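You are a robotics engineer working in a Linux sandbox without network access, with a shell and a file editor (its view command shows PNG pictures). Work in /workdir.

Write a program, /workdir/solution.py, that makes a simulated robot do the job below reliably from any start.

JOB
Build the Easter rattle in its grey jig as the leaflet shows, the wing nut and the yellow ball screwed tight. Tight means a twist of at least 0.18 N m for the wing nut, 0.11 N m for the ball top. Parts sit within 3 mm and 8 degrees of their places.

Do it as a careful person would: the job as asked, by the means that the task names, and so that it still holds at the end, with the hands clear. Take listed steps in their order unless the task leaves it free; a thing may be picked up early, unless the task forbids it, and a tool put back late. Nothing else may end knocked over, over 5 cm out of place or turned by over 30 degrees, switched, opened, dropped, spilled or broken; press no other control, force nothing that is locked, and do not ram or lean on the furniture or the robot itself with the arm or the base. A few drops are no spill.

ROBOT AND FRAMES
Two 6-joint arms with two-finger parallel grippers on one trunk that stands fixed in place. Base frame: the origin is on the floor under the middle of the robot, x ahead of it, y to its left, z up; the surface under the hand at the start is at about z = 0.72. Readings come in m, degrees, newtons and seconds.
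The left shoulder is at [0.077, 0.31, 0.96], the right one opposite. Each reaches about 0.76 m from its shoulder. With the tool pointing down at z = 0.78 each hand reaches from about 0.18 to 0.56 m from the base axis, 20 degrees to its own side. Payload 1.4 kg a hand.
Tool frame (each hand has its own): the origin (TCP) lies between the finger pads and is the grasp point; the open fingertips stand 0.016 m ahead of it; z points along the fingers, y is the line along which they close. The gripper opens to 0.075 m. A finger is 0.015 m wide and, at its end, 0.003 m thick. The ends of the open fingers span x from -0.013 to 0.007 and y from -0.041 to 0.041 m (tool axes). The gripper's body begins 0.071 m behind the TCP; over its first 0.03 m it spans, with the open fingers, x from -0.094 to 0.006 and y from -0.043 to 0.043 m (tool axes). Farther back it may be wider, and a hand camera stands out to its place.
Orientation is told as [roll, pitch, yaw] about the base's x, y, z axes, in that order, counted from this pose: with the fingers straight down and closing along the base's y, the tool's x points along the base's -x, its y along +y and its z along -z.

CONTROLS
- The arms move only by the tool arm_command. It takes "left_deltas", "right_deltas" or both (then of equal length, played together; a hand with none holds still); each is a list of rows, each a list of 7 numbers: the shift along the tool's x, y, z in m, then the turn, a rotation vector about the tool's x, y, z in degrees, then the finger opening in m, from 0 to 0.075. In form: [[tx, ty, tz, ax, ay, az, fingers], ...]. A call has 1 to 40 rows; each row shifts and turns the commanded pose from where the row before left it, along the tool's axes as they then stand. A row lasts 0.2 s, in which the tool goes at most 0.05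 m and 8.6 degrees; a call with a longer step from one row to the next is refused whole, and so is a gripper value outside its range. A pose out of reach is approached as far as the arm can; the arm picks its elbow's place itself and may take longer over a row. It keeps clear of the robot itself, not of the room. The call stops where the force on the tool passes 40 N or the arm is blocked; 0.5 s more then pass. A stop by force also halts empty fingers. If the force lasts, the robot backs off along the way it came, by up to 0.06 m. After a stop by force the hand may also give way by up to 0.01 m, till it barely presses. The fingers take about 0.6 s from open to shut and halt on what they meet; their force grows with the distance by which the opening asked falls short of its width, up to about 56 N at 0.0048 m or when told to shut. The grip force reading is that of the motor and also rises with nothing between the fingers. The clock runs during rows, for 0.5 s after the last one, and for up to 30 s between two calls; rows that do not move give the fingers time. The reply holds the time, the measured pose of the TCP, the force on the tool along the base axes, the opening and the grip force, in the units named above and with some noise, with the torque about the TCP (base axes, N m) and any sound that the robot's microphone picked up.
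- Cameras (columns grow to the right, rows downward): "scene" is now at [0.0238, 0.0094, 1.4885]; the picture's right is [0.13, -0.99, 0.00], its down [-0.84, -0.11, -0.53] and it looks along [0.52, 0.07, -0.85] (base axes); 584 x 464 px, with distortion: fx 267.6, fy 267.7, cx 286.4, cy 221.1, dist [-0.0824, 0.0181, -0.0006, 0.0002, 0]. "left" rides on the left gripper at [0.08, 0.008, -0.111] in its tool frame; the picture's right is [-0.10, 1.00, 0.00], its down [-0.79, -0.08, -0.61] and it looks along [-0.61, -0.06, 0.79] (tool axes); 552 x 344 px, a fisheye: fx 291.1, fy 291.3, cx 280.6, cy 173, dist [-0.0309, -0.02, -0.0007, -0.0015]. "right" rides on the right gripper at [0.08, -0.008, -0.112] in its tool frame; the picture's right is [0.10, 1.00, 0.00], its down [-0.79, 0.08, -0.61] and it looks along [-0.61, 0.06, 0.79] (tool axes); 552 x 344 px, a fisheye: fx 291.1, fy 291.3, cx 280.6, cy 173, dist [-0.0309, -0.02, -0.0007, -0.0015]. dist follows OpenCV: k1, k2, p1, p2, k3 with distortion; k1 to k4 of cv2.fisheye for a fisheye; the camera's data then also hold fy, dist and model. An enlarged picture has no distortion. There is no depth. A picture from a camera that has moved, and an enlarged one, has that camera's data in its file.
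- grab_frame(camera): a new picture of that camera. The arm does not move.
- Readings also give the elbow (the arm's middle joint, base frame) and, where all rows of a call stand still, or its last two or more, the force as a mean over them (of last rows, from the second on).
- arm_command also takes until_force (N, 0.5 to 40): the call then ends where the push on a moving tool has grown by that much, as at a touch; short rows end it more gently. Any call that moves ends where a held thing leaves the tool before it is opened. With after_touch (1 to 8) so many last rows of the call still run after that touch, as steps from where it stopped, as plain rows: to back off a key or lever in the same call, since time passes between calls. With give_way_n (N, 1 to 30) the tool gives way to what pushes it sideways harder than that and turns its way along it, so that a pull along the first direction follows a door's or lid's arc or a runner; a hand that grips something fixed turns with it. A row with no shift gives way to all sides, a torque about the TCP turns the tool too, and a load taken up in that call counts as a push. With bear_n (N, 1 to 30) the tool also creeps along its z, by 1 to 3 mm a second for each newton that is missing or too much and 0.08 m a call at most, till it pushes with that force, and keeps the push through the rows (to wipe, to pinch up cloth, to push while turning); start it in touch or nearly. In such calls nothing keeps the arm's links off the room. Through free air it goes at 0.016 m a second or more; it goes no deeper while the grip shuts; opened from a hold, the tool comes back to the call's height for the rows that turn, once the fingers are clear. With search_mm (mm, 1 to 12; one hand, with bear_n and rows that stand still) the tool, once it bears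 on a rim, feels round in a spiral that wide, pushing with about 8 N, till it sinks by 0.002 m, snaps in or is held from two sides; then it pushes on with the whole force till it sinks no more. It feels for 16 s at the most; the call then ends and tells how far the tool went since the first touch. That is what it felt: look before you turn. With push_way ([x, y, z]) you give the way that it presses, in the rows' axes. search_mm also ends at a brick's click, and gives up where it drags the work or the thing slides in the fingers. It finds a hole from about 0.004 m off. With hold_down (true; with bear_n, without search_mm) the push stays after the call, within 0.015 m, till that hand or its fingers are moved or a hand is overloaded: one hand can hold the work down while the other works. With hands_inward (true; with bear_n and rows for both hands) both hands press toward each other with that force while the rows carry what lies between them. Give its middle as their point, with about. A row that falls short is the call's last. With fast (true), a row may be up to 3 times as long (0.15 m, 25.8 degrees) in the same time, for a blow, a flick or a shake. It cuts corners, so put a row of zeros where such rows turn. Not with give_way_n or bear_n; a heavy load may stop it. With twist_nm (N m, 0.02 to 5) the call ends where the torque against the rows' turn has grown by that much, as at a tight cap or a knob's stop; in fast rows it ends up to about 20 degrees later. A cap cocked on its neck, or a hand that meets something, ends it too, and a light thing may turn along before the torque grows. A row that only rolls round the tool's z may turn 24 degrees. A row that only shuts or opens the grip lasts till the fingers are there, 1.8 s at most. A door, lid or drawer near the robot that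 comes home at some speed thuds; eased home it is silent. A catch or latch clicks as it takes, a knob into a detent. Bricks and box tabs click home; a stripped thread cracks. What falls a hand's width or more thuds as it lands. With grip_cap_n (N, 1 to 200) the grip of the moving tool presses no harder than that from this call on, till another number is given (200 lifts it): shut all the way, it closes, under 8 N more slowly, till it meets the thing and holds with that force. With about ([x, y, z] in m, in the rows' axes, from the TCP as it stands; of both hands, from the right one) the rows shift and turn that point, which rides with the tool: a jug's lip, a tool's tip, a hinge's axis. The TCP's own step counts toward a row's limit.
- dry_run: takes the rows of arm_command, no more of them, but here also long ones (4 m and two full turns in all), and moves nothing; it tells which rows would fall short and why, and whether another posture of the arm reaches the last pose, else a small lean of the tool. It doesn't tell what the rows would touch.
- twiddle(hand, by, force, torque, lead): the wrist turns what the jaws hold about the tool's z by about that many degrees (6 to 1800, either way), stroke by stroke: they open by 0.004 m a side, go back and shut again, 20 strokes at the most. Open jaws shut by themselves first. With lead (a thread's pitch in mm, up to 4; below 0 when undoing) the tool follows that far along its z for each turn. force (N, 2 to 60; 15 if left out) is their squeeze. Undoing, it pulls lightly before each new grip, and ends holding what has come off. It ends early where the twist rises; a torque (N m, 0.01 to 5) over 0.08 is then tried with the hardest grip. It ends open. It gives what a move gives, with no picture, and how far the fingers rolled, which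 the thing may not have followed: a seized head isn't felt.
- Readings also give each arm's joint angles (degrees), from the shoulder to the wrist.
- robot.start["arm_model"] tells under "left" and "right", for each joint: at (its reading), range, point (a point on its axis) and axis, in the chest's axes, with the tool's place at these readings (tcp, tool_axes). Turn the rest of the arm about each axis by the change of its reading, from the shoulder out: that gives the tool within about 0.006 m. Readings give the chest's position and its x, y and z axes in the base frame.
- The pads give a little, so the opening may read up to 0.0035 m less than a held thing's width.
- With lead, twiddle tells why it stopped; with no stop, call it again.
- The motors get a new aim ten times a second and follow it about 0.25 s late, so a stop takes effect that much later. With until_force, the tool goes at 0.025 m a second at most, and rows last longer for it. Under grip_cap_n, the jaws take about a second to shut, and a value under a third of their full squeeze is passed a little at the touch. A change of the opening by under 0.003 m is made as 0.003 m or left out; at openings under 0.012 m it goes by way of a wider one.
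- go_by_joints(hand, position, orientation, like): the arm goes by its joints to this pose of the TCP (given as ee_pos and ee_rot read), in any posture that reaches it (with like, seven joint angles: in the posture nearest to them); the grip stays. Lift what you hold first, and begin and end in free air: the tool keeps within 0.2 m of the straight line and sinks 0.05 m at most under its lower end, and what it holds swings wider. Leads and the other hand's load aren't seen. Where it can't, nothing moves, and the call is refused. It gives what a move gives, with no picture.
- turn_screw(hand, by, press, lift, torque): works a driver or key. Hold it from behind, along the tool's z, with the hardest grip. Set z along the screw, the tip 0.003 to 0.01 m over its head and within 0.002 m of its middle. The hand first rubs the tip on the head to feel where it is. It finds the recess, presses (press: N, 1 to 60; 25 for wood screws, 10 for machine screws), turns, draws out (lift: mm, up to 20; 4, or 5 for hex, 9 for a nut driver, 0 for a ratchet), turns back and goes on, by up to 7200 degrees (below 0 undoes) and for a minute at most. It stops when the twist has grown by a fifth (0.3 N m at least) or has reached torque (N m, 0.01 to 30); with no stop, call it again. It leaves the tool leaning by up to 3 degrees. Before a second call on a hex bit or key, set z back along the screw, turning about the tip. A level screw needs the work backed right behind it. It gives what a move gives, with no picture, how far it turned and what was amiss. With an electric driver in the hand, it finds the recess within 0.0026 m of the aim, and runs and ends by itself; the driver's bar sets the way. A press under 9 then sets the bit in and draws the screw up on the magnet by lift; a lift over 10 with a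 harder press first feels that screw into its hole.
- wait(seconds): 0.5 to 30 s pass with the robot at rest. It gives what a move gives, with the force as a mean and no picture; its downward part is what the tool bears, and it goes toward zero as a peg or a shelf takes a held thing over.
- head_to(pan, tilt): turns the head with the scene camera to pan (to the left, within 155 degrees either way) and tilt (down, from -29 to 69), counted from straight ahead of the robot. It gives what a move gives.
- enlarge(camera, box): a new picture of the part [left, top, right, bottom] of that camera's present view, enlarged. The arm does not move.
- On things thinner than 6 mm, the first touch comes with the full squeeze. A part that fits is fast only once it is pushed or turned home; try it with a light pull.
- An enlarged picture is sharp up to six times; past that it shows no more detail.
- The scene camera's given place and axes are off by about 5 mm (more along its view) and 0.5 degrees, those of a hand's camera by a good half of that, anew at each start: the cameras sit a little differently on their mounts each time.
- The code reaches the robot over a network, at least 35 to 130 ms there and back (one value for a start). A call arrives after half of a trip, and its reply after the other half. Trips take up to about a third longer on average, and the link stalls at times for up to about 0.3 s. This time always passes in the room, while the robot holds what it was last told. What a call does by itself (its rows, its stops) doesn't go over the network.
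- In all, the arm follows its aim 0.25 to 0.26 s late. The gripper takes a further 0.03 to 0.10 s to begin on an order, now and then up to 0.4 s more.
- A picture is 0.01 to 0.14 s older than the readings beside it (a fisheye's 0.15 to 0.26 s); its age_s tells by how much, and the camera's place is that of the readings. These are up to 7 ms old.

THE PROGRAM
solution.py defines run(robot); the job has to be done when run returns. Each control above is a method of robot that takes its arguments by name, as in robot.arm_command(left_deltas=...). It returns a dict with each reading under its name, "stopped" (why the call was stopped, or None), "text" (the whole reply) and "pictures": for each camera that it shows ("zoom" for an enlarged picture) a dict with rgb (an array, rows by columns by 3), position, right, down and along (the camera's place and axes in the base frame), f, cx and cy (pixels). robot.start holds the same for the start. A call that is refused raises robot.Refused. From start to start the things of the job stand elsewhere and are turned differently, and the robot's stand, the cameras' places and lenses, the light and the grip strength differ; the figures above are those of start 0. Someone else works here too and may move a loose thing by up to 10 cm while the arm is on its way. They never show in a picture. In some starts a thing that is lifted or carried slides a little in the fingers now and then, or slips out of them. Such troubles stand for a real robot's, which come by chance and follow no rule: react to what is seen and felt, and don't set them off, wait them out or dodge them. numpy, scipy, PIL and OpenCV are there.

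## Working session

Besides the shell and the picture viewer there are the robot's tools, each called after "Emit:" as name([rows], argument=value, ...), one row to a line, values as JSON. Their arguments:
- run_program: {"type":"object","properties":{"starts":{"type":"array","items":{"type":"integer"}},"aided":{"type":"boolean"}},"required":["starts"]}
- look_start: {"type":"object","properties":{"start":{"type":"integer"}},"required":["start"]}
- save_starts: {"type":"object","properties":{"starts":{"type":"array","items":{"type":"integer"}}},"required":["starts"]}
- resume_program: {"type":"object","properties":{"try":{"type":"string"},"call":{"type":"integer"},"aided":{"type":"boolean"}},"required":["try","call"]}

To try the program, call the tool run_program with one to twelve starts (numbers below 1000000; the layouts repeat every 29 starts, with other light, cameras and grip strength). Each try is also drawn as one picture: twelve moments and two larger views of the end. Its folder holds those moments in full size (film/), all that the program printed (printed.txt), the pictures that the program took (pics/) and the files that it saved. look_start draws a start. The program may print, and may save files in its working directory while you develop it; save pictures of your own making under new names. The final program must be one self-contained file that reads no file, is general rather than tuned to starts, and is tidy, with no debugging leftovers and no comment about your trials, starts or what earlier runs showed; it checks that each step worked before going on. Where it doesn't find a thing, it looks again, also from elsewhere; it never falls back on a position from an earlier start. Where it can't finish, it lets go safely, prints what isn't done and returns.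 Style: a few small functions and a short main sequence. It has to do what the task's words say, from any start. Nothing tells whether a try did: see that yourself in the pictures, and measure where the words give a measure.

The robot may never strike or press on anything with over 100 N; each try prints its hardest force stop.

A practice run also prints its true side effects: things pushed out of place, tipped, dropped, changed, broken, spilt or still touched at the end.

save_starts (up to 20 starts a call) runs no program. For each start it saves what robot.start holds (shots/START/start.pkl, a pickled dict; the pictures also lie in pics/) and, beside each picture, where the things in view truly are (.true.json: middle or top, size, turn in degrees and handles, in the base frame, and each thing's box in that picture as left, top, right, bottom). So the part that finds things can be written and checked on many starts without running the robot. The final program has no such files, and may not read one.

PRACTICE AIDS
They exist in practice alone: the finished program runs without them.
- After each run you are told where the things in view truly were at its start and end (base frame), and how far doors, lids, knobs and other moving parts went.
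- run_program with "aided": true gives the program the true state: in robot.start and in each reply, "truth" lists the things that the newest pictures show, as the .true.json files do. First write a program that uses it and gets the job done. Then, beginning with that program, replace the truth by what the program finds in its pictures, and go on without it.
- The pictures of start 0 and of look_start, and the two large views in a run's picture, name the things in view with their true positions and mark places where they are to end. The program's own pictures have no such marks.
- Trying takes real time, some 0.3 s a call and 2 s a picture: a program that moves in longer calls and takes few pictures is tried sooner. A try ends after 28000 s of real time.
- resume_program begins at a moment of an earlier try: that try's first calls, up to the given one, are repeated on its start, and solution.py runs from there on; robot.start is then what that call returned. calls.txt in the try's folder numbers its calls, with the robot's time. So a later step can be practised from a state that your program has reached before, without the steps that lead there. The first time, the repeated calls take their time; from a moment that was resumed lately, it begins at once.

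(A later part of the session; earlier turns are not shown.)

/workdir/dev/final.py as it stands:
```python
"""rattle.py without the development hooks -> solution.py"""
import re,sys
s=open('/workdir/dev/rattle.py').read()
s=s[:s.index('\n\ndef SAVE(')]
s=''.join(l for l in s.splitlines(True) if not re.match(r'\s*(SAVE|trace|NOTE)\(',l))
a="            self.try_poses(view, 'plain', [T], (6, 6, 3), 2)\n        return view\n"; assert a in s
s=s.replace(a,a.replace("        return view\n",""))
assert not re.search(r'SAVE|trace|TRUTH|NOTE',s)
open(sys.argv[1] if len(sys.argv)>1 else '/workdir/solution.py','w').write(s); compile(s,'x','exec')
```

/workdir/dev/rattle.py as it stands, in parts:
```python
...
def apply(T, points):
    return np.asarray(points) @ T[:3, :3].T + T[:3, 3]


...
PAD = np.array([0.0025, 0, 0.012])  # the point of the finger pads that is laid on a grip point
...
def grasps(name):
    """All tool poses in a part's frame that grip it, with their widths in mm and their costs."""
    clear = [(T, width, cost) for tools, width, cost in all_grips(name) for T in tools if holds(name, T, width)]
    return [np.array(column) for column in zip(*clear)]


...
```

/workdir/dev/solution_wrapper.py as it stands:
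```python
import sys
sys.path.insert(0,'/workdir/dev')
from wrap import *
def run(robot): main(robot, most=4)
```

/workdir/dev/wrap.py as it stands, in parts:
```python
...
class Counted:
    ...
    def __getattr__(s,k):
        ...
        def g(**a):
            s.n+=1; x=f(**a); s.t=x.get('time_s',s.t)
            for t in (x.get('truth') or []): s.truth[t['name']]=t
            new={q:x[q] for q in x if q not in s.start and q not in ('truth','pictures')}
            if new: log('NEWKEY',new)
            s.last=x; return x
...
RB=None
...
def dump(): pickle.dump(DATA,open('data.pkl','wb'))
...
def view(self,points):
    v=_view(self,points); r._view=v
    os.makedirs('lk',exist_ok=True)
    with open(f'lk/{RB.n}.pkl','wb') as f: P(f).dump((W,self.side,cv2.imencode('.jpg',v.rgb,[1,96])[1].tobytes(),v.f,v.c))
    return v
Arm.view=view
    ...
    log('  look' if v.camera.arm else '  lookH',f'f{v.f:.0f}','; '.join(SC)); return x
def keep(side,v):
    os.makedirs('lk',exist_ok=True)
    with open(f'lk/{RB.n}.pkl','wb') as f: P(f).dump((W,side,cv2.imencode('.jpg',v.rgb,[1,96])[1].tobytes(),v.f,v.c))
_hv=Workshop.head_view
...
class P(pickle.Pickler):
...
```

```bash
cd /workdir/dev; export PYTHONPATH=.:$PYTHONPATH OMP_NUM_THREADS=1 OPENBLAS_NUM_THREADS=1
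(seq 100 189 | sed 's/^/r/'; echo 0 4 8 15 17 18 19 20 21 22 23 24 25 26) | timeout 560 xargs -n26 -P4 python t42.py > /tmp/rand.txt; grep -c ok /tmp/rand.txt; grep -E "FAIL|HAND|SOURCE|TROUBLE" /tmp/rand.txt | cut -c1-260; grep -v ^r /tmp/rand.txt
```

```text
104
0 ok 22s nut:l>table plain:l>table reed:r>table nut:r>table
4 ok 18s block:l>table painted:l>table nut:l>table
8 ok 16s ball:l>table nut:l>table
15 ok 17s block:r>table painted:l>table nut:l>table
17 ok 11s nut:l>table
18 ok 14s block:r>table nut:l>table
19 ok 17s nut:r>table plain:l>table block:l>table painted:l>table
20 ok 13s block:l>table nut:l>table ball:r>table
21 ok 13s block:l>table nut:l>table
22 ok 18s nut:l>table reed:r>table painted:l>table nut:r>table
23 ok 19s nut:l>table block:r>table nut:r>table
24 ok 14s nut:r>table
25 ok 8s plain:l>table block:r>table painted:l>table nut:l>table
26 ok 6s reed:r>table nut:l>table
```

```bash
cd /workdir; cp -r src src_v044
python - <<'E'
s=open('/workdir/dev/wrap.py').read()
s=s.replace("""    os.makedirs('lk',exist_ok=True)
    with open(f'lk/{RB.n}.pkl','wb') as f: P(f).dump((W,self.side,cv2.imencode('.jpg',v.rgb,[1,96])[1].tobytes(),v.f,v.c))
""","")
s=s.replace("def keep(side,v):\n","def keep(side,v):\n    return\n")
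s=s.replace("if q not in s.start and q not in ('truth','pictures')}","if q not in s.start and q not in ('truth','pictures') and not any(z in q for z in ('mean force','joints allow','times; it'))}")
open('/workdir/dev/wrap.py','w').write(s)
E
cp dev/solution_wrapper.py solution.py; sed -i 's/most=4/most=6/' solution.py; rm -rf runs/038_start{17,23}/pics runs/039_* runs/04[0-3]_*; du -sh .
```

```text
419M	.
```

Emit:
run_program(starts=[16,45,74,17,44,48,49,51,52,54,55,47], aided=true)

```text
start 16: the program ran to its end; ended at 1623 s after 1512 calls; force stops 0; side effects: none; picture: runs/044_start16/film.png
truly, at the start (base frame, m): rattle handle middle [0.52, -0.184, 0.789], turned -89.0 degrees; plain cheek middle [0.563, 0.234, 0.76], turned 130.0 degrees; cog wheel middle [0.402, 0.093, 0.732], turned -99.0 degrees; slotted end block middle [0.682, -0.21, 0.733], turned -160.0 degrees; wooden reed middle [0.531, -0.279, 0.753], turned -89.0 degrees; painted cheek middle [0.446, 0.259, 0.738], turned -83.0 degrees; wing nut middle [0.373, 0.351, 0.727], turned -28.0 degrees; ball top middle [0.419, -0.096, 0.734], turned -42.0 degrees; rattle parts block middle [0.501, -0.245, 0.735], turned -89.0 degrees; cheek rest middle [0.491, 0.264, 0.727], turned -83.0 degrees
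truly, at the end (base frame, m): rattle handle middle [0.565, 0.12, 0.791], turned -92.0 degrees; plain cheek middle [0.565, 0.042, 0.827], turned -90.0 degrees; cog wheel middle [0.565, 0.12, 0.82], turned -92.0 degrees; slotted end block middle [0.565, -0.028, 0.821], turned -90.0 degrees; wooden reed middle [0.565, 0.039, 0.82], turned 90.0 degrees; painted cheek middle [0.565, 0.042, 0.837], turned -90.0 degrees; wing nut middle [0.565, -0.044, 0.85], turned 73.0 degrees; ball top middle [0.565, 0.12, 0.857], turned 16.0 degrees; rooster body middle [0.487, -0.545, 0.746], turned -90.0 degrees; axle block middle [0.49, -0.69, 0.741], turned -90.0 degrees; cart wheel middle [0.61, -0.47, 0.769], turned -90.0 degrees; cart wheel middle [0.61, -0.535, 0.769], turned -90.0 degrees; rattle parts block middle [0.5, -0.245, 0.735], turned -89.0 degrees
The nut is tight at 0.25 N m.
The ball is tight at 0.20 N m.
The rattle is built.
real 3378s cpu 156s

start 45: the program ran to its end; ended at 1954 s after 1602 calls; force stops 0; side effects: none; picture: runs/044_start45/film.png
truly, at the start (base frame, m): rattle handle middle [0.52, -0.184, 0.789], turned -89.0 degrees; plain cheek middle [0.563, 0.234, 0.76], turned 130.0 degrees; cog wheel middle [0.402, 0.093, 0.732], turned -99.0 degrees; slotted end block middle [0.682, -0.21, 0.733], turned -160.0 degrees; wooden reed middle [0.531, -0.279, 0.753], turned -89.0 degrees; painted cheek middle [0.446, 0.259, 0.738], turned -83.0 degrees; wing nut middle [0.373, 0.351, 0.727], turned -28.0 degrees; ball top middle [0.419, -0.096, 0.734], turned -42.0 degrees; rooster body middle [0.487, -0.545, 0.746], turned -90.0 degrees; cheek rest middle [0.491, 0.264, 0.727], turned -83.0 degrees; rattle parts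 block middle [0.501, -0.245, 0.735], turned -89.0 degrees; axle block middle [0.49, -0.69, 0.741], turned -90.0 degrees; cart wheel middle [0.61, -0.47, 0.769], turned -90.0 degrees; cart wheel middle [0.61, -0.535, 0.769], turned -90.0 degrees; linchpin middle [0.61, -0.595, 0.746], turned -90.0 degrees; wheel parts block middle [0.61, -0.585, 0.731], turned -90.0 degrees
truly, at the end (base frame, m): rattle handle middle [0.565, 0.12, 0.791], turned -92.0 degrees; plain cheek middle [0.565, 0.041, 0.827], turned -90.0 degrees; cog wheel middle [0.565, 0.12, 0.821], turned -93.0 degrees; slotted end block middle [0.566, -0.029, 0.821], turned -90.0 degrees; wooden reed middle [0.565, 0.039, 0.82], turned -89.0 degrees; painted cheek middle [0.565, 0.042, 0.837], turned -90.0 degrees; wing nut middle [0.566, -0.045, 0.85], turned 52.0 degrees; ball top middle [0.565, 0.12, 0.857], turned 67.0 degrees; rooster body middle [0.487, -0.545, 0.746], turned -90.0 degrees; axle block middle [0.49, -0.69, 0.741], turned -90.0 degrees; cart wheel middle [0.61, -0.535, 0.769], turned -90.0 degrees; cheek rest middle [0.491, 0.264, 0.727], turned -83.0 degrees; cart wheel middle [0.61, -0.47, 0.769], turned -90.0 degrees; rattle parts block middle [0.5, -0.245, 0.735], turned -89.0 degrees
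The nut is tight at 0.25 N m.
Trouble: the ball does not go into its place
The ball is tight at 0.26 N m.
The rattle is built.
real 3780s cpu 190s

start 74: the program ran to its end; ended at 1645 s after 1444 calls; force stops 0; side effects: none; picture: runs/044_start74/film.png
truly, at the start (base frame, m): rattle handle middle [0.52, -0.184, 0.789], turned -89.0 degrees; plain cheek middle [0.563, 0.234, 0.76], turned 130.0 degrees; cog wheel middle [0.402, 0.093, 0.732], turned -99.0 degrees; slotted end block middle [0.682, -0.21, 0.733], turned -160.0 degrees; wooden reed middle [0.531, -0.279, 0.753], turned -89.0 degrees; painted cheek middle [0.446, 0.259, 0.738], turned -83.0 degrees; wing nut middle [0.373, 0.351, 0.727], turned -28.0 degrees; ball top middle [0.419, -0.096, 0.734], turned -42.0 degrees; rooster body middle [0.487, -0.545, 0.746], turned -90.0 degrees; cheek rest middle [0.491, 0.264, 0.727], turned -83.0 degrees; rattle parts block middle [0.501, -0.245, 0.735], turned -89.0 degrees; axle block middle [0.49, -0.69, 0.741], turned -90.0 degrees; cart wheel middle [0.61, -0.47, 0.769], turned -90.0 degrees; cart wheel middle [0.61, -0.535, 0.769], turned -90.0 degrees; linchpin middle [0.61, -0.595, 0.746], turned -90.0 degrees; wheel parts block middle [0.61, -0.585, 0.731], turned -90.0 degrees
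truly, at the end (base frame, m): rattle handle middle [0.565, 0.12, 0.791], turned -92.0 degrees; plain cheek middle [0.565, 0.042, 0.827], turned -90.0 degrees; cog wheel middle [0.565, 0.12, 0.82], turned -3.0 degrees; slotted end block middle [0.566, -0.028, 0.821], turned -90.0 degrees; wooden reed middle [0.566, 0.039, 0.82], turned -90.0 degrees; painted cheek middle [0.565, 0.042, 0.837], turned -90.0 degrees; wing nut middle [0.566, -0.044, 0.85], turned 55.0 degrees; ball top middle [0.565, 0.12, 0.857], turned -122.0 degrees; rooster body middle [0.487, -0.545, 0.746], turned -90.0 degrees; axle block middle [0.49, -0.69, 0.741], turned -90.0 degrees; cart wheel middle [0.61, -0.47, 0.769], turned -90.0 degrees; cart wheel middle [0.61, -0.535, 0.769], turned -90.0 degrees; rattle parts block middle [0.501, -0.244, 0.735], turned -89.0 degrees
Trouble: the nut does not show in its place
The nut is tight at 0.27 N m.
The ball is tight at 0.19 N m.
The rattle is built.
real 3508s cpu 167s

start 17: the program ran to its end; ended at 1709 s after 1551 calls; force stops 0; side effects: none; picture: runs/044_start17/film.png
truly, at the start (base frame, m): rattle handle middle [0.547, -0.22, 0.789], turned -86.0 degrees; plain cheek middle [0.49, 0.261, 0.761], turned -93.0 degrees; cog wheel middle [0.632, 0.146, 0.732], turned -141.0 degrees; slotted end block middle [0.379, 0.045, 0.733], turned -151.0 degrees; wooden reed middle [0.563, -0.315, 0.753], turned -86.0 degrees; painted cheek middle [0.411, 0.338, 0.738], turned -99.0 degrees; wing nut middle [0.353, 0.121, 0.727], turned -32.0 degrees; ball top middle [0.638, -0.085, 0.734], turned -120.0 degrees; cheek rest middle [0.455, 0.331, 0.727], turned -99.0 degrees; rattle parts block middle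 [0.531, -0.282, 0.735], turned -86.0 degrees
truly, at the end (base frame, m): rattle handle middle [0.515, 0.12, 0.791], turned -92.0 degrees; plain cheek middle [0.515, 0.042, 0.827], turned -90.0 degrees; cog wheel middle [0.515, 0.12, 0.82], turned 177.0 degrees; slotted end block middle [0.515, -0.028, 0.821], turned -90.0 degrees; wooden reed middle [0.515, 0.039, 0.82], turned 90.0 degrees; painted cheek middle [0.515, 0.042, 0.837], turned -90.0 degrees; wing nut middle [0.515, -0.044, 0.85], turned -18.0 degrees; ball top middle [0.515, 0.12, 0.857], turned -118.0 degrees; rooster body middle [0.437, -0.545, 0.746], turned -90.0 degrees; axle block middle [0.44, -0.69, 0.741], turned -90.0 degrees; cheek rest middle [0.457, 0.328, 0.727], turned -100.0 degrees; cart wheel middle [0.56, -0.535, 0.769], turned -90.0 degrees; cart wheel middle [0.56, -0.47, 0.769], turned -90.0 degrees; linchpin middle [0.56, -0.595, 0.746], turned -90.0 degrees; wheel parts block middle [0.56, -0.585, 0.731], turned -90.0 degrees; linchpin middle [0.56, -0.645, 0.746], turned -90.0 degrees
The nut is tight at 0.29 N m.
The ball is tight at 0.20 N m.
The rattle is built.
real 3956s cpu 152s

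start 44: the program ran to its end; ended at 1750 s after 1635 calls; force stops 0; side effects: none; picture: runs/044_start44/film.png
truly, at the start (base frame, m): rattle handle middle [0.383, -0.183, 0.789], turned -81.0 degrees; plain cheek middle [0.604, 0.299, 0.747], turned 70.0 degrees; cog wheel middle [0.4, -0.078, 0.732], turned 176.0 degrees; slotted end block middle [0.54, -0.174, 0.733], turned 43.0 degrees; wooden reed middle [0.407, -0.275, 0.753], turned -81.0 degrees; painted cheek middle [0.492, 0.409, 0.738], turned -109.0 degrees; wing nut middle [0.344, 0.308, 0.727], turned -41.0 degrees; ball top middle [0.475, 0.233, 0.734], turned 95.0 degrees; rattle parts block middle [0.372, -0.245, 0.735], turned -81.0 degrees; cheek rest middle [0.535, 0.395, 0.727], turned -109.0 degrees
truly, at the end (base frame, m): rattle handle middle [0.515, 0.12, 0.791], turned -92.0 degrees; plain cheek middle [0.515, 0.042, 0.827], turned -90.0 degrees; cog wheel middle [0.515, 0.12, 0.82], turned 177.0 degrees; slotted end block middle [0.515, -0.028, 0.821], turned -90.0 degrees; wooden reed middle [0.516, 0.039, 0.82], turned 90.0 degrees; painted cheek middle [0.515, 0.042, 0.837], turned -90.0 degrees; wing nut middle [0.515, -0.044, 0.85], turned -44.0 degrees; ball top middle [0.515, 0.12, 0.857], turned 66.0 degrees; rooster body middle [0.437, -0.545, 0.746], turned -90.0 degrees; axle block middle [0.44, -0.69, 0.741], turned -90.0 degrees; rattle parts block middle [0.372, -0.245, 0.735], turned -82.0 degrees; cart wheel middle [0.56, -0.47, 0.769], turned -90.0 degrees; cart wheel middle [0.56, -0.535, 0.769], turned -90.0 degrees; linchpin middle [0.56, -0.595, 0.746], turned -90.0 degrees; wheel parts block middle [0.56, -0.585, 0.731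], turned -90.0 degrees; linchpin middle [0.56, -0.645, 0.746], turned -90.0 degrees
The nut is tight at 0.35 N m.
The ball is tight at 0.19 N m.
The rattle is built.
real 4173s cpu 163s

start 48: the program ran to its end; ended at 1829 s after 1661 calls; force stops 1, the hardest at 40 N; side effects: none; picture: runs/044_start48/film.png
truly, at the start (base frame, m): rattle handle middle [0.418, -0.256, 0.789], turned -84.0 degrees; plain cheek middle [0.552, 0.286, 0.759], turned 96.0 degrees; cog wheel middle [0.317, -0.145, 0.732], turned -164.0 degrees; slotted end block middle [0.422, 0.169, 0.733], turned 117.0 degrees; wooden reed middle [0.438, -0.349, 0.753], turned -84.0 degrees; painted cheek middle [0.455, 0.363, 0.738], turned -89.0 degrees; wing nut middle [0.463, -0.142, 0.727], turned -120.0 degrees; ball top middle [0.324, 0.261, 0.734], turned -68.0 degrees; rattle parts block middle [0.404, -0.318, 0.735], turned -84.0 degrees; cart wheel middle [0.56, -0.52, 0.769], turned -90.0 degrees; rooster body middle [0.437, -0.595, 0.746], turned -90.0 degrees; cart wheel middle [0.56, -0.585, 0.769], turned -90.0 degrees; linchpin middle [0.56, -0.645, 0.746], turned -90.0 degrees
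truly, at the end (base frame, m): rattle handle middle [0.515, 0.07, 0.791], turned -92.0 degrees; plain cheek middle [0.515, -0.008, 0.827], turned -90.0 degrees; cog wheel middle [0.515, 0.07, 0.821], turned 177.0 degrees; slotted end block middle [0.515, -0.077, 0.821], turned -90.0 degrees; wooden reed middle [0.515, -0.01, 0.82], turned 90.0 degrees; painted cheek middle [0.515, -0.007, 0.837], turned -90.0 degrees; wing nut middle [0.515, -0.094, 0.85], turned 131.0 degrees; ball top middle [0.515, 0.07, 0.857], turned 17.0 degrees; rooster body middle [0.437, -0.595, 0.746], turned -90.0 degrees; rattle parts block middle [0.403, -0.318, 0.735], turned -84.0 degrees; axle block middle [0.44, -0.74, 0.741], turned -90.0 degrees; cart wheel middle [0.56, -0.52, 0.769], turned -90.0 degrees; cheek rest middle [0.499, 0.364, 0.727], turned -89.0 degrees; cart wheel middle [0.56, -0.585, 0.769], turned -90.0 degrees; linchpin middle [0.56, -0.645, 0.746], turned -90.0 degrees; wheel parts block middle [0.56, -0.635, 0.731], turned -90.0 degrees
Trouble: the right arm was stopped: stopped in row 8 (right hand): the held thing left the tool; the commanded pose is now the measured one
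Trouble: the right arm was stopped: stopped in row 1 (right hand): the force on the tool passed its limit at 40 N (the readings are from after the stop); the commanded pose is now the measured one
The nut is tight at 0.25 N m.
The ball is tight at 0.22 N m.
The rattle is built.
real 3604s cpu 194s

start 49: the program ran to its end; ended at 1933 s after 1699 calls; force stops 0; side effects: none; picture: runs/044_start49/film.png
truly, at the start (base frame, m): rattle handle middle [0.463, 0.029, 0.789], turned -99.0 degrees; plain cheek middle [0.532, 0.569, 0.747], turned -41.0 degrees; cog wheel middle [0.443, 0.157, 0.732], turned 107.0 degrees; slotted end block middle [0.677, 0.284, 0.733], turned 15.0 degrees; wooden reed middle [0.458, -0.066, 0.753], turned -99.0 degrees; painted cheek middle [0.417, 0.461, 0.738], turned -76.0 degrees; wing nut middle [0.468, 0.29, 0.727], turned -81.0 degrees; ball top middle [0.607, -0.141, 0.734], turned 161.0 degrees; rooster body middle [0.487, -0.395, 0.746], turned -90.0 degrees; axle block middle [0.49, -0.54, 0.741], turned -90.0 degrees; cheek rest middle [0.46, 0.472, 0.727], turned -76.0 degrees; cart wheel middle [0.61, -0.385, 0.769], turned -90.0 degrees; linchpin middle [0.61, -0.445, 0.746], turned -90.0 degrees; cart wheel middle [0.61, -0.32, 0.769], turned -90.0 degrees; linchpin middle [0.61, -0.495, 0.746], turned -90.0 degrees; wheel parts block middle [0.61, -0.435, 0.731], turned -90.0 degrees
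truly, at the end (base frame, m): rattle handle middle [0.565, 0.27, 0.791], turned -92.0 degrees; plain cheek middle [0.565, 0.191, 0.827], turned -90.0 degrees; cog wheel middle [0.565, 0.27, 0.82], turned 87.0 degrees; slotted end block middle [0.565, 0.121, 0.821], turned -90.0 degrees; wooden reed middle [0.565, 0.189, 0.82], turned -90.0 degrees; painted cheek middle [0.565, 0.192, 0.837], turned -90.0 degrees; wing nut middle [0.566, 0.105, 0.85], turned 179.0 degrees; ball top middle [0.565, 0.27, 0.857], turned 157.0 degrees; rooster body middle [0.487, -0.395, 0.746], turned -90.0 degrees; axle block middle [0.49, -0.54, 0.741], turned -90.0 degrees; cheek rest middle [0.459, 0.471, 0.727], turned -76.0 degrees; linchpin middle [0.61, -0.495, 0.746], turned -90.0 degrees; drawbar grip middle [0.61, -0.545, 0.755], turned -90.0 degrees; linchpin middle [0.61, -0.445, 0.746], turned -90.0 degrees; cart wheel middle [0.61, -0.385, 0.769], turned -90.0 degrees; wheel parts block middle [0.61, -0.435, 0.731], turned -90.0 degrees
Trouble: no grasp reaches the reed
Trouble: the right arm was stopped: stopped in row 5 (right hand): the held thing left the tool; the commanded pose is now the measured one
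The nut is tight at 0.26 N m.
The ball is tight at 0.23 N m.
The rattle is built.
real 3650s cpu 210s

start 51: the program ran to its end; ended at 2005 s after 1684 calls; force stops 0; side effects: none; picture: runs/044_start51/film.png
truly, at the start (base frame, m): rattle handle middle [0.449, -0.179, 0.789], turned -87.0 degrees; plain cheek middle [0.623, 0.132, 0.755], turned -80.0 degrees; cog wheel middle [0.448, 0.35, 0.732], turned -153.0 degrees; slotted end block middle [0.58, -0.377, 0.733], turned 105.0 degrees; wooden reed middle [0.465, -0.273, 0.753], turned -87.0 degrees; painted cheek middle [0.554, 0.305, 0.738], turned -107.0 degrees; wing nut middle [0.508, -0.065, 0.727], turned -152.0 degrees; ball top middle [0.558, -0.177, 0.734], turned -33.0 degrees; rattle parts block middle [0.433, -0.24, 0.735], turned -87.0 degrees; cheek rest middle [0.597, 0.292, 0.727], turned -107.0 degrees
truly, at the end (base frame, m): rattle handle middle [0.565, 0.07, 0.791], turned -2.0 degrees; plain cheek middle [0.565, -0.008, 0.827], turned -90.0 degrees; cog wheel middle [0.565, 0.07, 0.82], turned 177.0 degrees; slotted end block middle [0.566, -0.078, 0.821], turned -90.0 degrees; wooden reed middle [0.566, -0.011, 0.82], turned 90.0 degrees; painted cheek middle [0.566, -0.008, 0.837], turned -90.0 degrees; wing nut middle [0.566, -0.094, 0.85], turned 171.0 degrees; ball top middle [0.565, 0.07, 0.857], turned -95.0 degrees; rooster body middle [0.487, -0.595, 0.746], turned -90.0 degrees; rattle parts block middle [0.432, -0.24, 0.735], turned -87.0 degrees; axle block middle [0.49, -0.74, 0.741], turned -90.0 degrees
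Trouble: the right arm was stopped: stopped in row 6 (right hand): the held thing left the tool; the commanded pose is now the measured one
Trouble: the right arm was stopped: stopped in row 3 (right hand): the held thing left the tool; the commanded pose is now the measured one
The nut is tight at 0.25 N m.
The ball is tight at 0.32 N m.
The rattle is built.
real 3897s cpu 182s

start 52: the program ran to its end; ended at 1649 s after 1523 calls; force stops 0; side effects: none; picture: runs/044_start52/film.png
truly, at the start (base frame, m): rattle handle middle [0.426, -0.163, 0.789], turned -74.0 degrees; plain cheek middle [0.505, 0.372, 0.747], turned -85.0 degrees; cog wheel middle [0.421, 0.013, 0.732], turned -142.0 degrees; slotted end block middle [0.585, -0.139, 0.733], turned 49.0 degrees; wooden reed middle [0.462, -0.252, 0.753], turned -74.0 degrees; painted cheek middle [0.353, 0.371, 0.738], turned -74.0 degrees; wing nut middle [0.613, 0.065, 0.727], turned 41.0 degrees; ball top middle [0.445, 0.227, 0.734], turned -92.0 degrees; rattle parts block middle [0.424, -0.227, 0.735], turned -74.0 degrees; cheek rest middle [0.397, 0.383, 0.727], turned -74.0 degrees; cart wheel middle [0.56, -0.47, 0.769], turned -90.0 degrees; rooster body middle [0.437, -0.545, 0.746], turned -90.0 degrees; cart wheel middle [0.56, -0.535, 0.769], turned -90.0 degrees
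truly, at the end (base frame, m): rattle handle middle [0.515, 0.12, 0.791], turned -92.0 degrees; plain cheek middle [0.515, 0.041, 0.827], turned -90.0 degrees; cog wheel middle [0.515, 0.12, 0.82], turned -93.0 degrees; slotted end block middle [0.515, -0.029, 0.821], turned -90.0 degrees; painted cheek middle [0.515, 0.042, 0.837], turned -90.0 degrees; wing nut middle [0.515, -0.045, 0.85], turned 72.0 degrees; ball top middle [0.515, 0.12, 0.857], turned -68.0 degrees; rooster body middle [0.437, -0.545, 0.746], turned -90.0 degrees; cheek rest middle [0.394, 0.383, 0.727], turned -75.0 degrees; axle block middle [0.44, -0.69, 0.741], turned -90.0 degrees; cart wheel middle [0.56, -0.47, 0.769], turned -90.0 degrees; cart wheel middle [0.56, -0.535, 0.769], turned -90.0 degrees; rattle parts block middle [0.423, -0.226, 0.735], turned -74.0 degrees; linchpin middle [0.56, -0.595, 0.746], turned -90.0 degrees; wheel parts block middle [0.56, -0.585, 0.731], turned -90.0 degrees; linchpin middle [0.56, -0.645, 0.746], turned -90.0 degrees
The nut is tight at 0.31 N m.
The ball is tight at 0.21 N m.
The rattle is built.
real 3669s cpu 169s

start 54: the program ran to its end; ended at 1592 s after 1518 calls; force stops 0; side effects: none; picture: runs/044_start54/film.png
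truly, at the start (base frame, m): rattle handle middle [0.471, -0.002, 0.789], turned -78.0 degrees; plain cheek middle [0.548, 0.393, 0.753], turned -147.0 degrees; cog wheel middle [0.398, 0.308, 0.732], turned -104.0 degrees; slotted end block middle [0.658, -0.05, 0.733], turned 100.0 degrees; wooden reed middle [0.5, -0.093, 0.753], turned -78.0 degrees; painted cheek middle [0.438, 0.506, 0.738], turned -104.0 degrees; wing nut middle [0.495, 0.261, 0.727], turned 180.0 degrees; ball top middle [0.596, -0.036, 0.734], turned -129.0 degrees; rooster body middle [0.487, -0.445, 0.746], turned -90.0 degrees; axle block middle [0.49, -0.59, 0.741], turned -90.0 degrees; cart wheel middle [0.61, -0.435, 0.769], turned -90.0 degrees; cart wheel middle [0.61, -0.37, 0.769], turned -90.0 degrees; linchpin middle [0.61, -0.495, 0.746], turned -90.0 degrees; wheel parts block middle [0.61, -0.485, 0.731], turned -90.0 degrees; linchpin middle [0.61, -0.545, 0.746], turned -90.0 degrees; cheek rest middle [0.482, 0.495, 0.727], turned -104.0 degrees
truly, at the end (base frame, m): rattle handle middle [0.565, 0.22, 0.791], turned -92.0 degrees; plain cheek middle [0.565, 0.142, 0.827], turned -90.0 degrees; cog wheel middle [0.565, 0.22, 0.82], turned -3.0 degrees; slotted end block middle [0.565, 0.072, 0.821], turned -90.0 degrees; wooden reed middle [0.566, 0.139, 0.82], turned -91.0 degrees; painted cheek middle [0.565, 0.142, 0.837], turned -90.0 degrees; wing nut middle [0.565, 0.056, 0.85], turned 7.0 degrees; ball top middle [0.565, 0.22, 0.857], turned -133.0 degrees; rooster body middle [0.487, -0.445, 0.746], turned -90.0 degrees; axle block middle [0.49, -0.59, 0.741], turned -90.0 degrees; cheek rest middle [0.482, 0.495, 0.727], turned -104.0 degrees; cart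 wheel middle [0.61, -0.435, 0.769], turned -90.0 degrees; linchpin middle [0.61, -0.495, 0.746], turned -90.0 degrees; cart wheel middle [0.61, -0.37, 0.769], turned -90.0 degrees; linchpin middle [0.61, -0.545, 0.746], turned -90.0 degrees; wheel parts block middle [0.61, -0.485, 0.731], turned -90.0 degrees
Trouble: the left arm was stopped: stopped in row 2 (left hand): the held thing left the tool; the commanded pose is now the measured one
The nut is tight at 0.27 N m.
The ball is tight at 0.22 N m.
The rattle is built.
real 3333s cpu 161s

start 55: the program ran to its end; ended at 1843 s after 1605 calls; force stops 0; side effects: none; picture: runs/044_start55/film.png
truly, at the start (base frame, m): rattle handle middle [0.557, -0.108, 0.789], turned -92.0 degrees; plain cheek middle [0.33, 0.395, 0.747], turned -87.0 degrees; cog wheel middle [0.344, 0.141, 0.732], turned -177.0 degrees; slotted end block middle [0.414, 0.186, 0.733], turned 88.0 degrees; wooden reed middle [0.564, -0.204, 0.753], turned -92.0 degrees; painted cheek middle [0.504, 0.479, 0.738], turned -115.0 degrees; wing nut middle [0.41, 0.348, 0.727], turned -165.0 degrees; ball top middle [0.632, 0.16, 0.734], turned -29.0 degrees; rattle parts block middle [0.535, -0.168, 0.735], turned -92.0 degrees; cheek rest middle [0.545, 0.46, 0.727], turned -115.0 degrees
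truly, at the end (base frame, m): rattle handle middle [0.515, 0.22, 0.791], turned -92.0 degrees; plain cheek middle [0.515, 0.142, 0.827], turned -90.0 degrees; cog wheel middle [0.515, 0.22, 0.82], turned 177.0 degrees; slotted end block middle [0.515, 0.071, 0.821], turned -90.0 degrees; wooden reed middle [0.515, 0.141, 0.82], turned 90.0 degrees; painted cheek middle [0.515, 0.142, 0.837], turned -90.0 degrees; wing nut middle [0.515, 0.056, 0.85], turned -62.0 degrees; ball top middle [0.515, 0.22, 0.857], turned -49.0 degrees; rooster body middle [0.437, -0.445, 0.746], turned -90.0 degrees; axle block middle [0.44, -0.59, 0.741], turned -90.0 degrees; cart wheel middle [0.56, -0.435, 0.769], turned -90.0 degrees; linchpin middle [0.56, -0.495, 0.746], turned -90.0 degrees; linchpin middle [0.56, -0.545, 0.746], turned -90.0 degrees; cart wheel middle [0.56, -0.37, 0.769], turned -90.0 degrees; drawbar grip middle [0.56, -0.595, 0.755], turned -90.0 degrees; wheel parts block middle [0.56, -0.485, 0.731], turned -90.0 degrees
The nut is tight at 0.27 N m.
The ball is tight at 0.21 N m.
The rattle is built.
real 3814s cpu 160s

start 47: the program ran to its end; ended at 1461 s after 1347 calls; force stops 0; side effects: none; picture: runs/044_start47/film.png
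truly, at the start (base frame, m): rattle handle middle [0.47, -0.22, 0.789], turned -90.0 degrees; plain cheek middle [0.565, 0.394, 0.752], turned 99.0 degrees; cog wheel middle [0.583, 0.243, 0.732], turned 85.0 degrees; slotted end block middle [0.445, -0.055, 0.733], turned 94.0 degrees; wooden reed middle [0.48, -0.315, 0.753], turned -90.0 degrees; painted cheek middle [0.42, 0.315, 0.738], turned -90.0 degrees; wing nut middle [0.333, 0.227, 0.727], turned -14.0 degrees; ball top middle [0.339, -0.115, 0.734], turned 165.0 degrees; rattle parts block middle [0.45, -0.28, 0.735], turned -90.0 degrees; cheek rest middle [0.465, 0.315, 0.727], turned -90.0 degrees
truly, at the end (base frame, m): rattle handle middle [0.515, 0.07, 0.791], turned -92.0 degrees; plain cheek middle [0.515, -0.008, 0.827], turned -90.0 degrees; cog wheel middle [0.515, 0.07, 0.82], turned 87.0 degrees; slotted end block middle [0.515, -0.079, 0.821], turned -90.0 degrees; wooden reed middle [0.516, -0.011, 0.82], turned 89.0 degrees; painted cheek middle [0.515, -0.008, 0.837], turned -90.0 degrees; wing nut middle [0.515, -0.094, 0.85], turned 71.0 degrees; ball top middle [0.515, 0.07, 0.857], turned -124.0 degrees; rooster body middle [0.437, -0.595, 0.746], turned -90.0 degrees; cheek rest middle [0.465, 0.315, 0.727], turned -90.0 degrees; axle block middle [0.44, -0.74, 0.741], turned -90.0 degrees; rattle parts block middle [0.45, -0.28, 0.735], turned -90.0 degrees; cart wheel middle [0.56, -0.52, 0.769], turned -90.0 degrees; cart wheel middle [0.56, -0.585, 0.769], turned -90.0 degrees
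The nut is tight at 0.25 N m.
The ball is tight at 0.28 N m.
The rattle is built.
real 3038s cpu 149s
```

```bash
cd /workdir; (cd dev; python final.py); for s in 16 17 44 47 55; do rm -rf runs/044_start$s/pics; done; du -sh .; cd runs; for s in 48 49 51 54; do echo "--- $s"; grep -E "== |heard" 044_start$s/log.txt | grep -B4 -A7 TROUBLE | grep -v "== plan\|== scout" | cut -c1-130; done
```

```text
2.2G	.
--- 48
[577 587s] == pick left painted 1383
[596 618s] == set_down left
[611 637s] == pick right painted 1482
[628 668s] == TROUBLE the right arm was stopped: stopped in row 8 (right hand): the held thing left the tool; the commanded pose i
[628 668s] == recover
[628 668s] == survey
[639 680s] == pick left painted 1421
[656 712s] == thread_on left 
[690 738s] == pick right nut 2971
[697 756s] == pick right nut 1897
[710 775s] == TROUBLE the right arm was stopped: stopped in row 1 (right hand): the force on the tool passed its limit at 40 N (th
[710 775s] == recover
[711 776s] == survey
[722 785s] == pick right nut 740
[737 809s] == set_down right
--- 49
[443 428s] == TROUBLE no grasp reaches the reed
[443 428s] == recover
[443 428s] == survey
[455 446s] == pick left reed 1119
[473 475s] == thread_on left 
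[520 510s] == pick left painted 1851
--
[595 593s] == pick right painted 3014
[615 627s] == thread_on right 
[616 629s] NEWKEY {'heard': 'thud', 'stopped in row 5 (right hand)': 'the held thing left the tool; the commanded pose is now the 
[616 629s] == TROUBLE the right arm was stopped: stopped in row 5 (right hand): the held thing left the tool; the commanded pose i
[616 629s] == recover
[616 629s] == survey
[627 639s] == pick left painted 242
[643 674s] == set_down left
[656 695s] == pick left painted 2303
--- 51
[637 744s] == pick right nut 1609
[653 771s] == set_down right
[656 784s] NEWKEY {'heard': 'thud', 'stopped in row 6 (right hand)': 'the held thing left the tool; the commanded pose is now the 
[656 784s] == TROUBLE the right arm was stopped: stopped in row 6 (right hand): the held thing left the tool; the commanded pose i
[656 784s] == recover
[656 784s] == survey
[668 796s] == pick right nut 1318
[681 819s] == set_down right
[696 846s] == pick right nut 97
[720 893s] == pick right nut 1036
[740 929s] == TROUBLE the right arm was stopped: stopped in row 3 (right hand): the held thing left the tool; the commanded pose i
[740 929s] == recover
[740 929s] == set_down right
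[756 963s] == survey
[768 980s] == pick right nut 31
--- 54
[440 431s] == thread_on left 
[486 463s] == pick left painted 1382
[499 483s] == set_down left
[504 493s] == TROUBLE the left arm was stopped: stopped in row 2 (left hand): the held thing left the tool; the commanded pose is 
[504 493s] == recover
[504 493s] == survey
[515 502s] == pick left painted 1427
[528 529s] == set_down left
[540 544s] == pick left painted 1420
```

```bash
cd /workdir/runs; grep -B32 "TROUBLE.*force on" 044_start48/log.txt | cut -c1-200
```

```text
[688 738s]    l 2 at [509.2   3.7 876.3] lead [ 2.  -2.8  6.2 -0.2 -0.3 -0.1] F [-0.1 -0.3 -0.6] M [3. 0. 1.] w51.7 g0   
[689 738s]   look f366 handle 0.77 0.7/0.3; painted 0.87 0.9/0.2
[690 738s]   lookH f1432 jig 0.75 0.0/0.1; plain 0.85 0.1/0.0; block 0.91 0.1/0.1; cog 0.43 0.2/0.3; handle 0.64 0.2/0.1; painted 0.81 0.4/0.5
[690 738s] inspect painted 1.1 0.9 [ 0.2  0.5 -0.3  0.5  0.1  0.3] true [0.515, -0.008, 0.837] -90.0 0
[690 738s] CHECKPOINT 690 step
[690 738s] CHECKPOINT 690 step
[690 738s] == plan nut True
[690 738s] == pick right nut 2971
[691 740s]    l 2 at [506.4   6.3 900.3] lead [ 2.3 -2.9  6.8 -0.2 -0.5 -0. ] F [-0.3  0.7 -0.5] M [-1. -2.  3.] w51.7 g0   
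[692 748s]    l 20 at [203.8 506.7 967.6] lead [ 1.1 -2.8  2.2  0.1  0.  -0. ] F [ 0.5 -0.9 -0.7] M [-6.  1.  0.] w51.7 g0   
[693 749s]    l 1 at [204.  506.5 967.7] lead [ 0.9 -2.6  2.1  0.1  0.  -0. ] F [ 0.7  1.1 -0.5] M [-1.  1.  1.] w51.7 g0   
[694 750s]    r 1 at [ 202.4 -508.4  972.9] lead [ 0.2  0.6 -1.6  0.1  0.1 -0. ] F [-1.6  2.9 -0.7] M [ 2.  4. -4.] w57.4 g0   
[695 754s]    r 19 at [ 558.1 -373.4  916.3] lead [ 0.6  1.1 -1.7 -0.4  0.2 -0.2] F [-3.   0.4 -0.7] M [ 4. -4.  3.] w57.4 g0   
[696 756s]    r 6 at [ 561.  -374.3  815.2] lead [-2.3  1.9 -2.8 -0.3  0.4 -0.1] F [0.8 0.4 0.6] M [ 2. -3.  2.] w57.4 g0   
[697 756s]   round fingers 0.77 0.1/0.1; nut* 0.68(0.53) 9.8/5.4
[697 756s] CHECKPOINT 697 step
[697 756s] == plan nut True
[697 756s] == pick right nut 1897
[698 759s]    r 5 at [ 562.4 -375.6  909. ] lead [ 0.5  1.3  6.   0.2 -0.4 -0. ] F [-0.1 -0.3 -0.8] M [ 0. -4.  1.] w42.4 g0   
[699 764s]    r 21 at [ 554.9 -373.1  908.2] lead [ 0.2  0.9 -0.9  0.   0.   0.5] F [ 1.6 -1.   0.1] M [-1.  3. -3.] w42.4 g0   
[700 766s]    r 5 at [ 554.7 -372.4  820.3] lead [ 0.3  0.2 -4.4  0.2  0.3  0.3] F [ 7.2 -1.   0.1] M [1. 8. 7.] w42.4 g0   
[701 767s]    r 0 at [ 554.5 -373.   819.9] lead [ 0.5  0.8 -4.   0.1  0.2  0.3] F [-0.6  1.2 -0.3] M [-1. -1.  1.] w42.4 g0   
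[702 767s]   round fingers 0.83 0.0/0.1; nut 0.74 1.0/0.5
[703 769s]    r 3 at [ 556.4 -373.8  774.4] lead [-1.4  1.3 -3.  -0.1  0.3 -0.1] F [-0.7 -0.3  1. ] M [-1.  2. -2.] w30.4 g0   
[704 769s]   look f1077 fingers 0.62 0.1/0.1; nut 0.82 1.7/1.0
[705 770s]    r 2 at [ 555.9 -373.4  753.7] lead [-1.2  0.5 -2.9  0.1  0.2  0.2] F [-0.4 -0.1 -0.2] M [ 2.  1. -1.] w30.4 g0   
[706 770s]   look f1050 fingers 0.76 0.2/0.1; nut 0.77 0.5/0.2
[707 772s]    r 1 at [ 556.2 -372.9  739.7] lead [-1.6 -0.3 -3.1 -0.   0.2  0.1] F [0.4 0.6 0.4] M [-4. -2.  2.] w30.4 g0   
[708 773s]    r 1 at [ 555.2 -374.1  736.3] lead [-1.3  0.6 -3.3 -0.   0.1  0.2] F [-2.1  0.2  1.7] M [2. 1. 0.] w30.4 g1   
[709 774s]    r 1 at [ 555.3 -373.6  735.9] lead [-1.3  0.1 -7.4 -0.   0.2  0.1] F [ 0.  -0.5  2. ] M [-2.  1. -2.] w30.4 g0   
[710 775s] NEWKEY {'stops so far': '1, the hardest at 40 N', 'stopped in row 1 (right hand)': 'the force on the tool passed its limit at 40 N (the readings are from after the stop); the commanded pose
[710 775s]    r 0 at [ 559.1 -375.6  737.7] lead [0. 0. 0. 0. 0. 0.] F [ 2.6 -1.  -1. ] M [ 0. -4. -2.] w11.5 g59 stopped in row 1 (right hand): the force on the tool passed its limit at 40 N (the rea
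[710 775s] == TROUBLE the right arm was stopped: stopped in row 1 (right hand): the force on the tool passed its limit at 40 N (the readings are from after the stop); the commanded pose is now the mea
```

```bash
cd /workdir/runs; f(){ awk -v a=$2 -v b=$3 '{n=substr($1,2)+0} n>=a && n<=b' 044_start$1/log.txt | grep -v "CHECKPOINT\|NEWKEY" | cut -c1-150; }; f 48 620 628; echo; f 49 608 616; echo; f 54 495 504; echo; f 51 648 656; echo; f 51 734 741; cd ../dev; export PYTHONPATH=.; python - <<'E'
from rattle import *
np.set_printoptions(precision=2,suppress=True)
for n,k in (('painted',1482),('painted',3014),('painted',1382),('nut',1609),('nut',1036),('nut',1897)):
    G,w,c=[x[k] for x in grasps(n)]; print(n,k,apply(G,PAD)*1000,G[:3,2],G[:3,1],w,c)
E
```

```text
[620 659s]    r 0 at [401.5 145.4 778.2] lead [ 0.7 -2.  -4.7 -0.1  0.2  0.1] F [-0.1 -0.1  0.6] M [-2.  3.  3.] w52.2 g0   
[621 659s]   look f531 fingers 0.89 0.0/0.0; painted 0.89 1.0/0.1
[622 661s]    r 2 at [401.8 145.9 759.2] lead [ 0.3 -2.7 -5.7 -0.1  0.2 -0. ] F [-0.4  0.9  0.2] M [-5.  4. -1.] w52.2 g0   
[623 661s]   look f435 fingers 0.91 0.0/0.0; painted 0.88 0.6/0.1
[624 663s]    r 1 at [401.7 145.4 744.1] lead [-0.  -2.4 -4.7 -0.1  0.1 -0.1] F [-1.3 -0.2  0.5] M [-1.  4. -3.] w52.2 g0   
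[625 664s]    r 1 at [401.6 144.3 739.2] lead [ 0.1 -2.8 -4.4 -0.1  0.2 -0.1] F [1.1 1.3 1.8] M [-9. 16. -4.] w52.2 g0   
[626 665s]    r 1 at [402.8 143.5 739. ] lead [-0.8 -2.6 -4.5 -0.1  0.1 -0.1] F [0.6 0.1 0.8] M [-1.  1. -7.] w52.2 g0   
[627 666s]    r 0 at [401.3 143.6 738.8] lead [ 0.7 -2.7 -4.3 -0.3  0.1 -0.3] F [-1.  -1.9  0.7] M [ 5.  5. -1.] w38.7 g59   
[628 668s]    r 2 at [398.5 140.5 766.3] lead [0. 0. 0. 0. 0. 0.] F [ 0.3  0.4 -1.5] M [-1.  0.  0.] w0.0 g29 stopped in row 8 (right hand): the held 
[628 668s] == TROUBLE the right arm was stopped: stopped in row 8 (right hand): the held thing left the tool; the commanded pose is now the measured o
[628 668s] == recover
[628 668s] == survey

[608 619s]   look f832 fingers 0.76 0.1/0.1; painted* 0.84(0.69) 4.7/0.7
[609 621s]    r 1 at [566.3 107.8 849.2] lead [ 0.2  1.5  0.9 -0.2 -0.2  0.1] F [1.1 0.8 0.3] M [0. 5. 1.] w52.0 g0   
[610 622s]    r 1 at [566.8 108.8 850.4] lead [-0.1  1.5 -1.3 -0.2 -0.   0.2] F [-1.6 -1.3  1.3] M [0. 1. 2.] w52.0 g0   
[611 623s]    r 1 at [566.7 109.9 850.8] lead [-0.2  0.7 -2.7 -0.4  0.2  0.1] F [-0.4 -0.8 -0.1] M [0. 3. 3.] w52.0 g0   
[612 624s]    r 1 at [566.7 109.7 849.7] lead [-0.3  0.5 -2.8 -0.4  0.1  0. ] F [-3.1 -0.6  1.4] M [ 4. -1.  3.] w52.0 g0   
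[613 625s]    r 0 at [567.3 110.2 850.4] lead [-0.8 -0.  -3.5 -0.2 -0.   0.1] F [4.5 0.9 0.3] M [ -3.   2. -14.] w38.7 g54   
[614 627s]    r 2 at [565.8 108.4 877.1] lead [ 1.6  1.9  8.4  0.8 -1.2  0.2] F [ 0.2  0.6 -1.6] M [-2. -1. -2.] w38.7 g54   
[615 627s]   look f831 painted 0.77 3.5/0.9
[615 627s] == thread_on right 
[616 629s]    r 4 at [560.6 104.1 928.1] lead [0. 0. 0. 0. 0. 0.] F [ 0.3  0.  -0.9] M [ 0. -3.  0.] w0.0 g28 stopped in row 5 (right hand): the held 
[616 629s] == TROUBLE the right arm was stopped: stopped in row 5 (right hand): the held thing left the tool; the commanded pose is now the measured o
[616 629s] == recover
[616 629s] == survey

[495 479s]    l 1 at [440.4 508.2 757.2] lead [-1.4 -1.2 -4.1  0.   0.4  0.1] F [0.6 1.  0.9] M [-6.  2. -3.] w51.7 g0   
[496 480s]    l 1 at [439.1 507.3 751.5] lead [-1.3 -1.2 -2.9  0.1  0.3  0.1] F [-0.1  0.4  0.5] M [-3.  3.  1.] w51.7 g0   
[497 481s]    l 0 at [438.1 507.2 750.5] lead [-0.3 -1.1 -1.9 -0.   0.2  0.1] F [-2.2 -1.3  0.4] M [-1. -6.  0.] w38.9 g53   
[498 483s]    l 2 at [436.2 506.5 781.5] lead [ 1.9  0.6  4.1  0.4 -0.6 -0.1] F [ 3.5  2.4 -1.2] M [-3.  4. -1.] w38.9 g53   
[499 483s]   look f434 painted 0.88 1.1/0.2
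[499 483s] == set_down left
[500 486s]    l 7 at [436.6 505.6 902.3] lead [-0.   0.7  5.   0.2 -0.4  0.1] F [ 0.2  0.9 -1.5] M [-2. -3.  1.] w38.9 g53   
[501 489s]    l 15 at [413.9 269.9 905.2] lead [ 0.5 -0.8  1.8  0.2 -0.3 -0.1] F [1.6 0.2 0.4] M [-2. -2.  1.] w38.9 g53   
[502 492s]    l 8 at [414.6 269.7 763.2] lead [-0.1 -0.5 -1.3  0.1  0.2 -0.2] F [-0.4  0.   0. ] M [0. 4. 2.] w38.9 g53   
[503 492s]   round painted 0.90 0.1/0.2; fingers 0.87 0.0/0.0; nut 0.75 2.7/0.8
[504 493s]    l 1 at [414.6 269.8 747.9] lead [0. 0. 0. 0. 0. 0.] F [-0.9  0.  -0.1] M [ 1.  1. -4.] w0.0 g30 stopped in row 2 (left hand): the held t
[504 493s] == TROUBLE the left arm was stopped: stopped in row 2 (left hand): the held thing left the tool; the commanded pose is now the measured one
[504 493s] == recover
[504 493s] == survey

[648 764s]    r 1 at [ 573.8 -275.3  737.5] lead [-1.6  0.8 -4.5 -0.2  0.5  0.2] F [-0.2 -0.5  1.1] M [ 5.  6. -1.] w43.7 g0   
[649 765s]    r 1 at [ 573.9 -275.4  737.4] lead [-2.2  0.7 -5.1 -0.2  0.6  0.2] F [ 0.6 -0.2  0.2] M [ 1. -4.  0.] w43.7 g0   
[650 766s]    r 1 at [ 574.  -275.9  737. ] lead [-2.8  1.4 -5.2 -0.2  0.7  0.2] F [1.8 0.6 2.3] M [ 7. -5. -1.] w43.7 g0   
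[651 767s]    r 1 at [ 574.1 -275.7  736.9] lead [-2.9  1.2 -9.  -0.2  0.7  0.2] F [2.  1.3 2.6] M [ 10. -12.   0.] w43.7 g0   
[652 769s]    r 0 at [ 574.5 -275.3  736.7] lead [-3.3  0.8 -8.8  0.3  0.6  0.2] F [-2.5 -0.4  2.1] M [3. 2. 0.] w31.1 g53   
[653 771s]    r 2 at [ 572.1 -275.7  766. ] lead [ 2.1  0.4  5.8  0.1 -0.8 -0.1] F [-0.9 -0.9 -1.1] M [-1. -2.  0.] w30.3 g53   
[653 771s] == set_down right
[654 773s]    r 6 at [ 571.4 -277.1  880.8] lead [ 0.6  1.4  2.   0.  -0.  -0. ] F [-0.7  0.  -0.3] M [ 0. -1.  0.] w30.3 g53   
[655 781s]    r 36 at [ 557.1 -366.   907.5] lead [ 0.7 -0.4  1.9 -0.1 -0.2 -0. ] F [1.4 0.6 0.4] M [-3. -2.  1.] w30.3 g52   
[656 784s]    r 8 at [ 558.1 -365.6  828.5] lead [0. 0. 0. 0. 0. 0.] F [-1.1 -0.2  0.7] M [-1.  0. -5.] w0.0 g38 stopped in row 6 (right hand): the he
[656 784s] == TROUBLE the right arm was stopped: stopped in row 6 (right hand): the held thing left the tool; the commanded pose is now the measured o
[656 784s] == recover
[656 784s] == survey

[734 922s]    r 1 at [444.5 -41.4 738.2] lead [-2.2  0.5 -3.2 -0.2  0.5  0.1] F [ 0.1 -1.1  1.5] M [-2.  3.  2.] w44.0 g0   
[735 923s]    r 1 at [444.3 -41.1 738.2] lead [-2.8  0.3 -3.9 -0.2  0.5  0.2] F [ 0.6 -0.6  1.8] M [ 0. -7.  0.] w44.0 g0   
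[736 924s]    r 1 at [444.4 -41.2 738.1] lead [-3.5  0.2 -4.4 -0.2  0.5  0.1] F [ 1.5 -0.1  2.3] M [ -2. -13.  -5.] w44.0 g0   
[737 925s]    r 1 at [444.3 -41.2 738.1] lead [-4.1  0.  -4.9 -0.3  0.7  0.2] F [ 0.2 -0.9  3.1] M [ -9. -10.  -5.] w44.0 g0   
[738 926s]    r 1 at [444.2 -41.2 737.7] lead [-4.   0.  -8.6 -0.3  0.7  0.2] F [-0.8 -1.8  4. ] M [-4. -5. -5.] w44.0 g0   
[739 928s]    r 0 at [445.4 -40.7 738. ] lead [-5.2 -0.5 -9.  -0.7  0.7  0.2] F [-1.1 -1.2  4.7] M [-14.  17.  -3.] w30.0 g51   
[740 929s]    r 2 at [444.3 -39.3 742.4] lead [0. 0. 0. 0. 0. 0.] F [ 0.2  0.4 -0.6] M [6. 2. 2.] w12.2 g53 stopped in row 3 (right hand): the held th
[740 929s] == TROUBLE the right arm was stopped: stopped in row 3 (right hand): the held thing left the tool; the commanded pose is now the measured o
[740 929s] == recover
[740 929s] == plan nut False
[740 929s] == set_down right
[741 932s]    r 9 at [442.9 -40.4 904.3] lead [ 1.2  1.1  4.1  0.3 -0.4  0. ] F [ 0.   0.  -1.2] M [1. 0. 4.] w12.2 g53   Traceback (most recent call last):
  File "<stdin>", line 1, in <module>
  File "/workdir/dev/rattle.py", line 11, in <module>
    import cv2
ModuleNotFoundError: No module named 'cv2'
```

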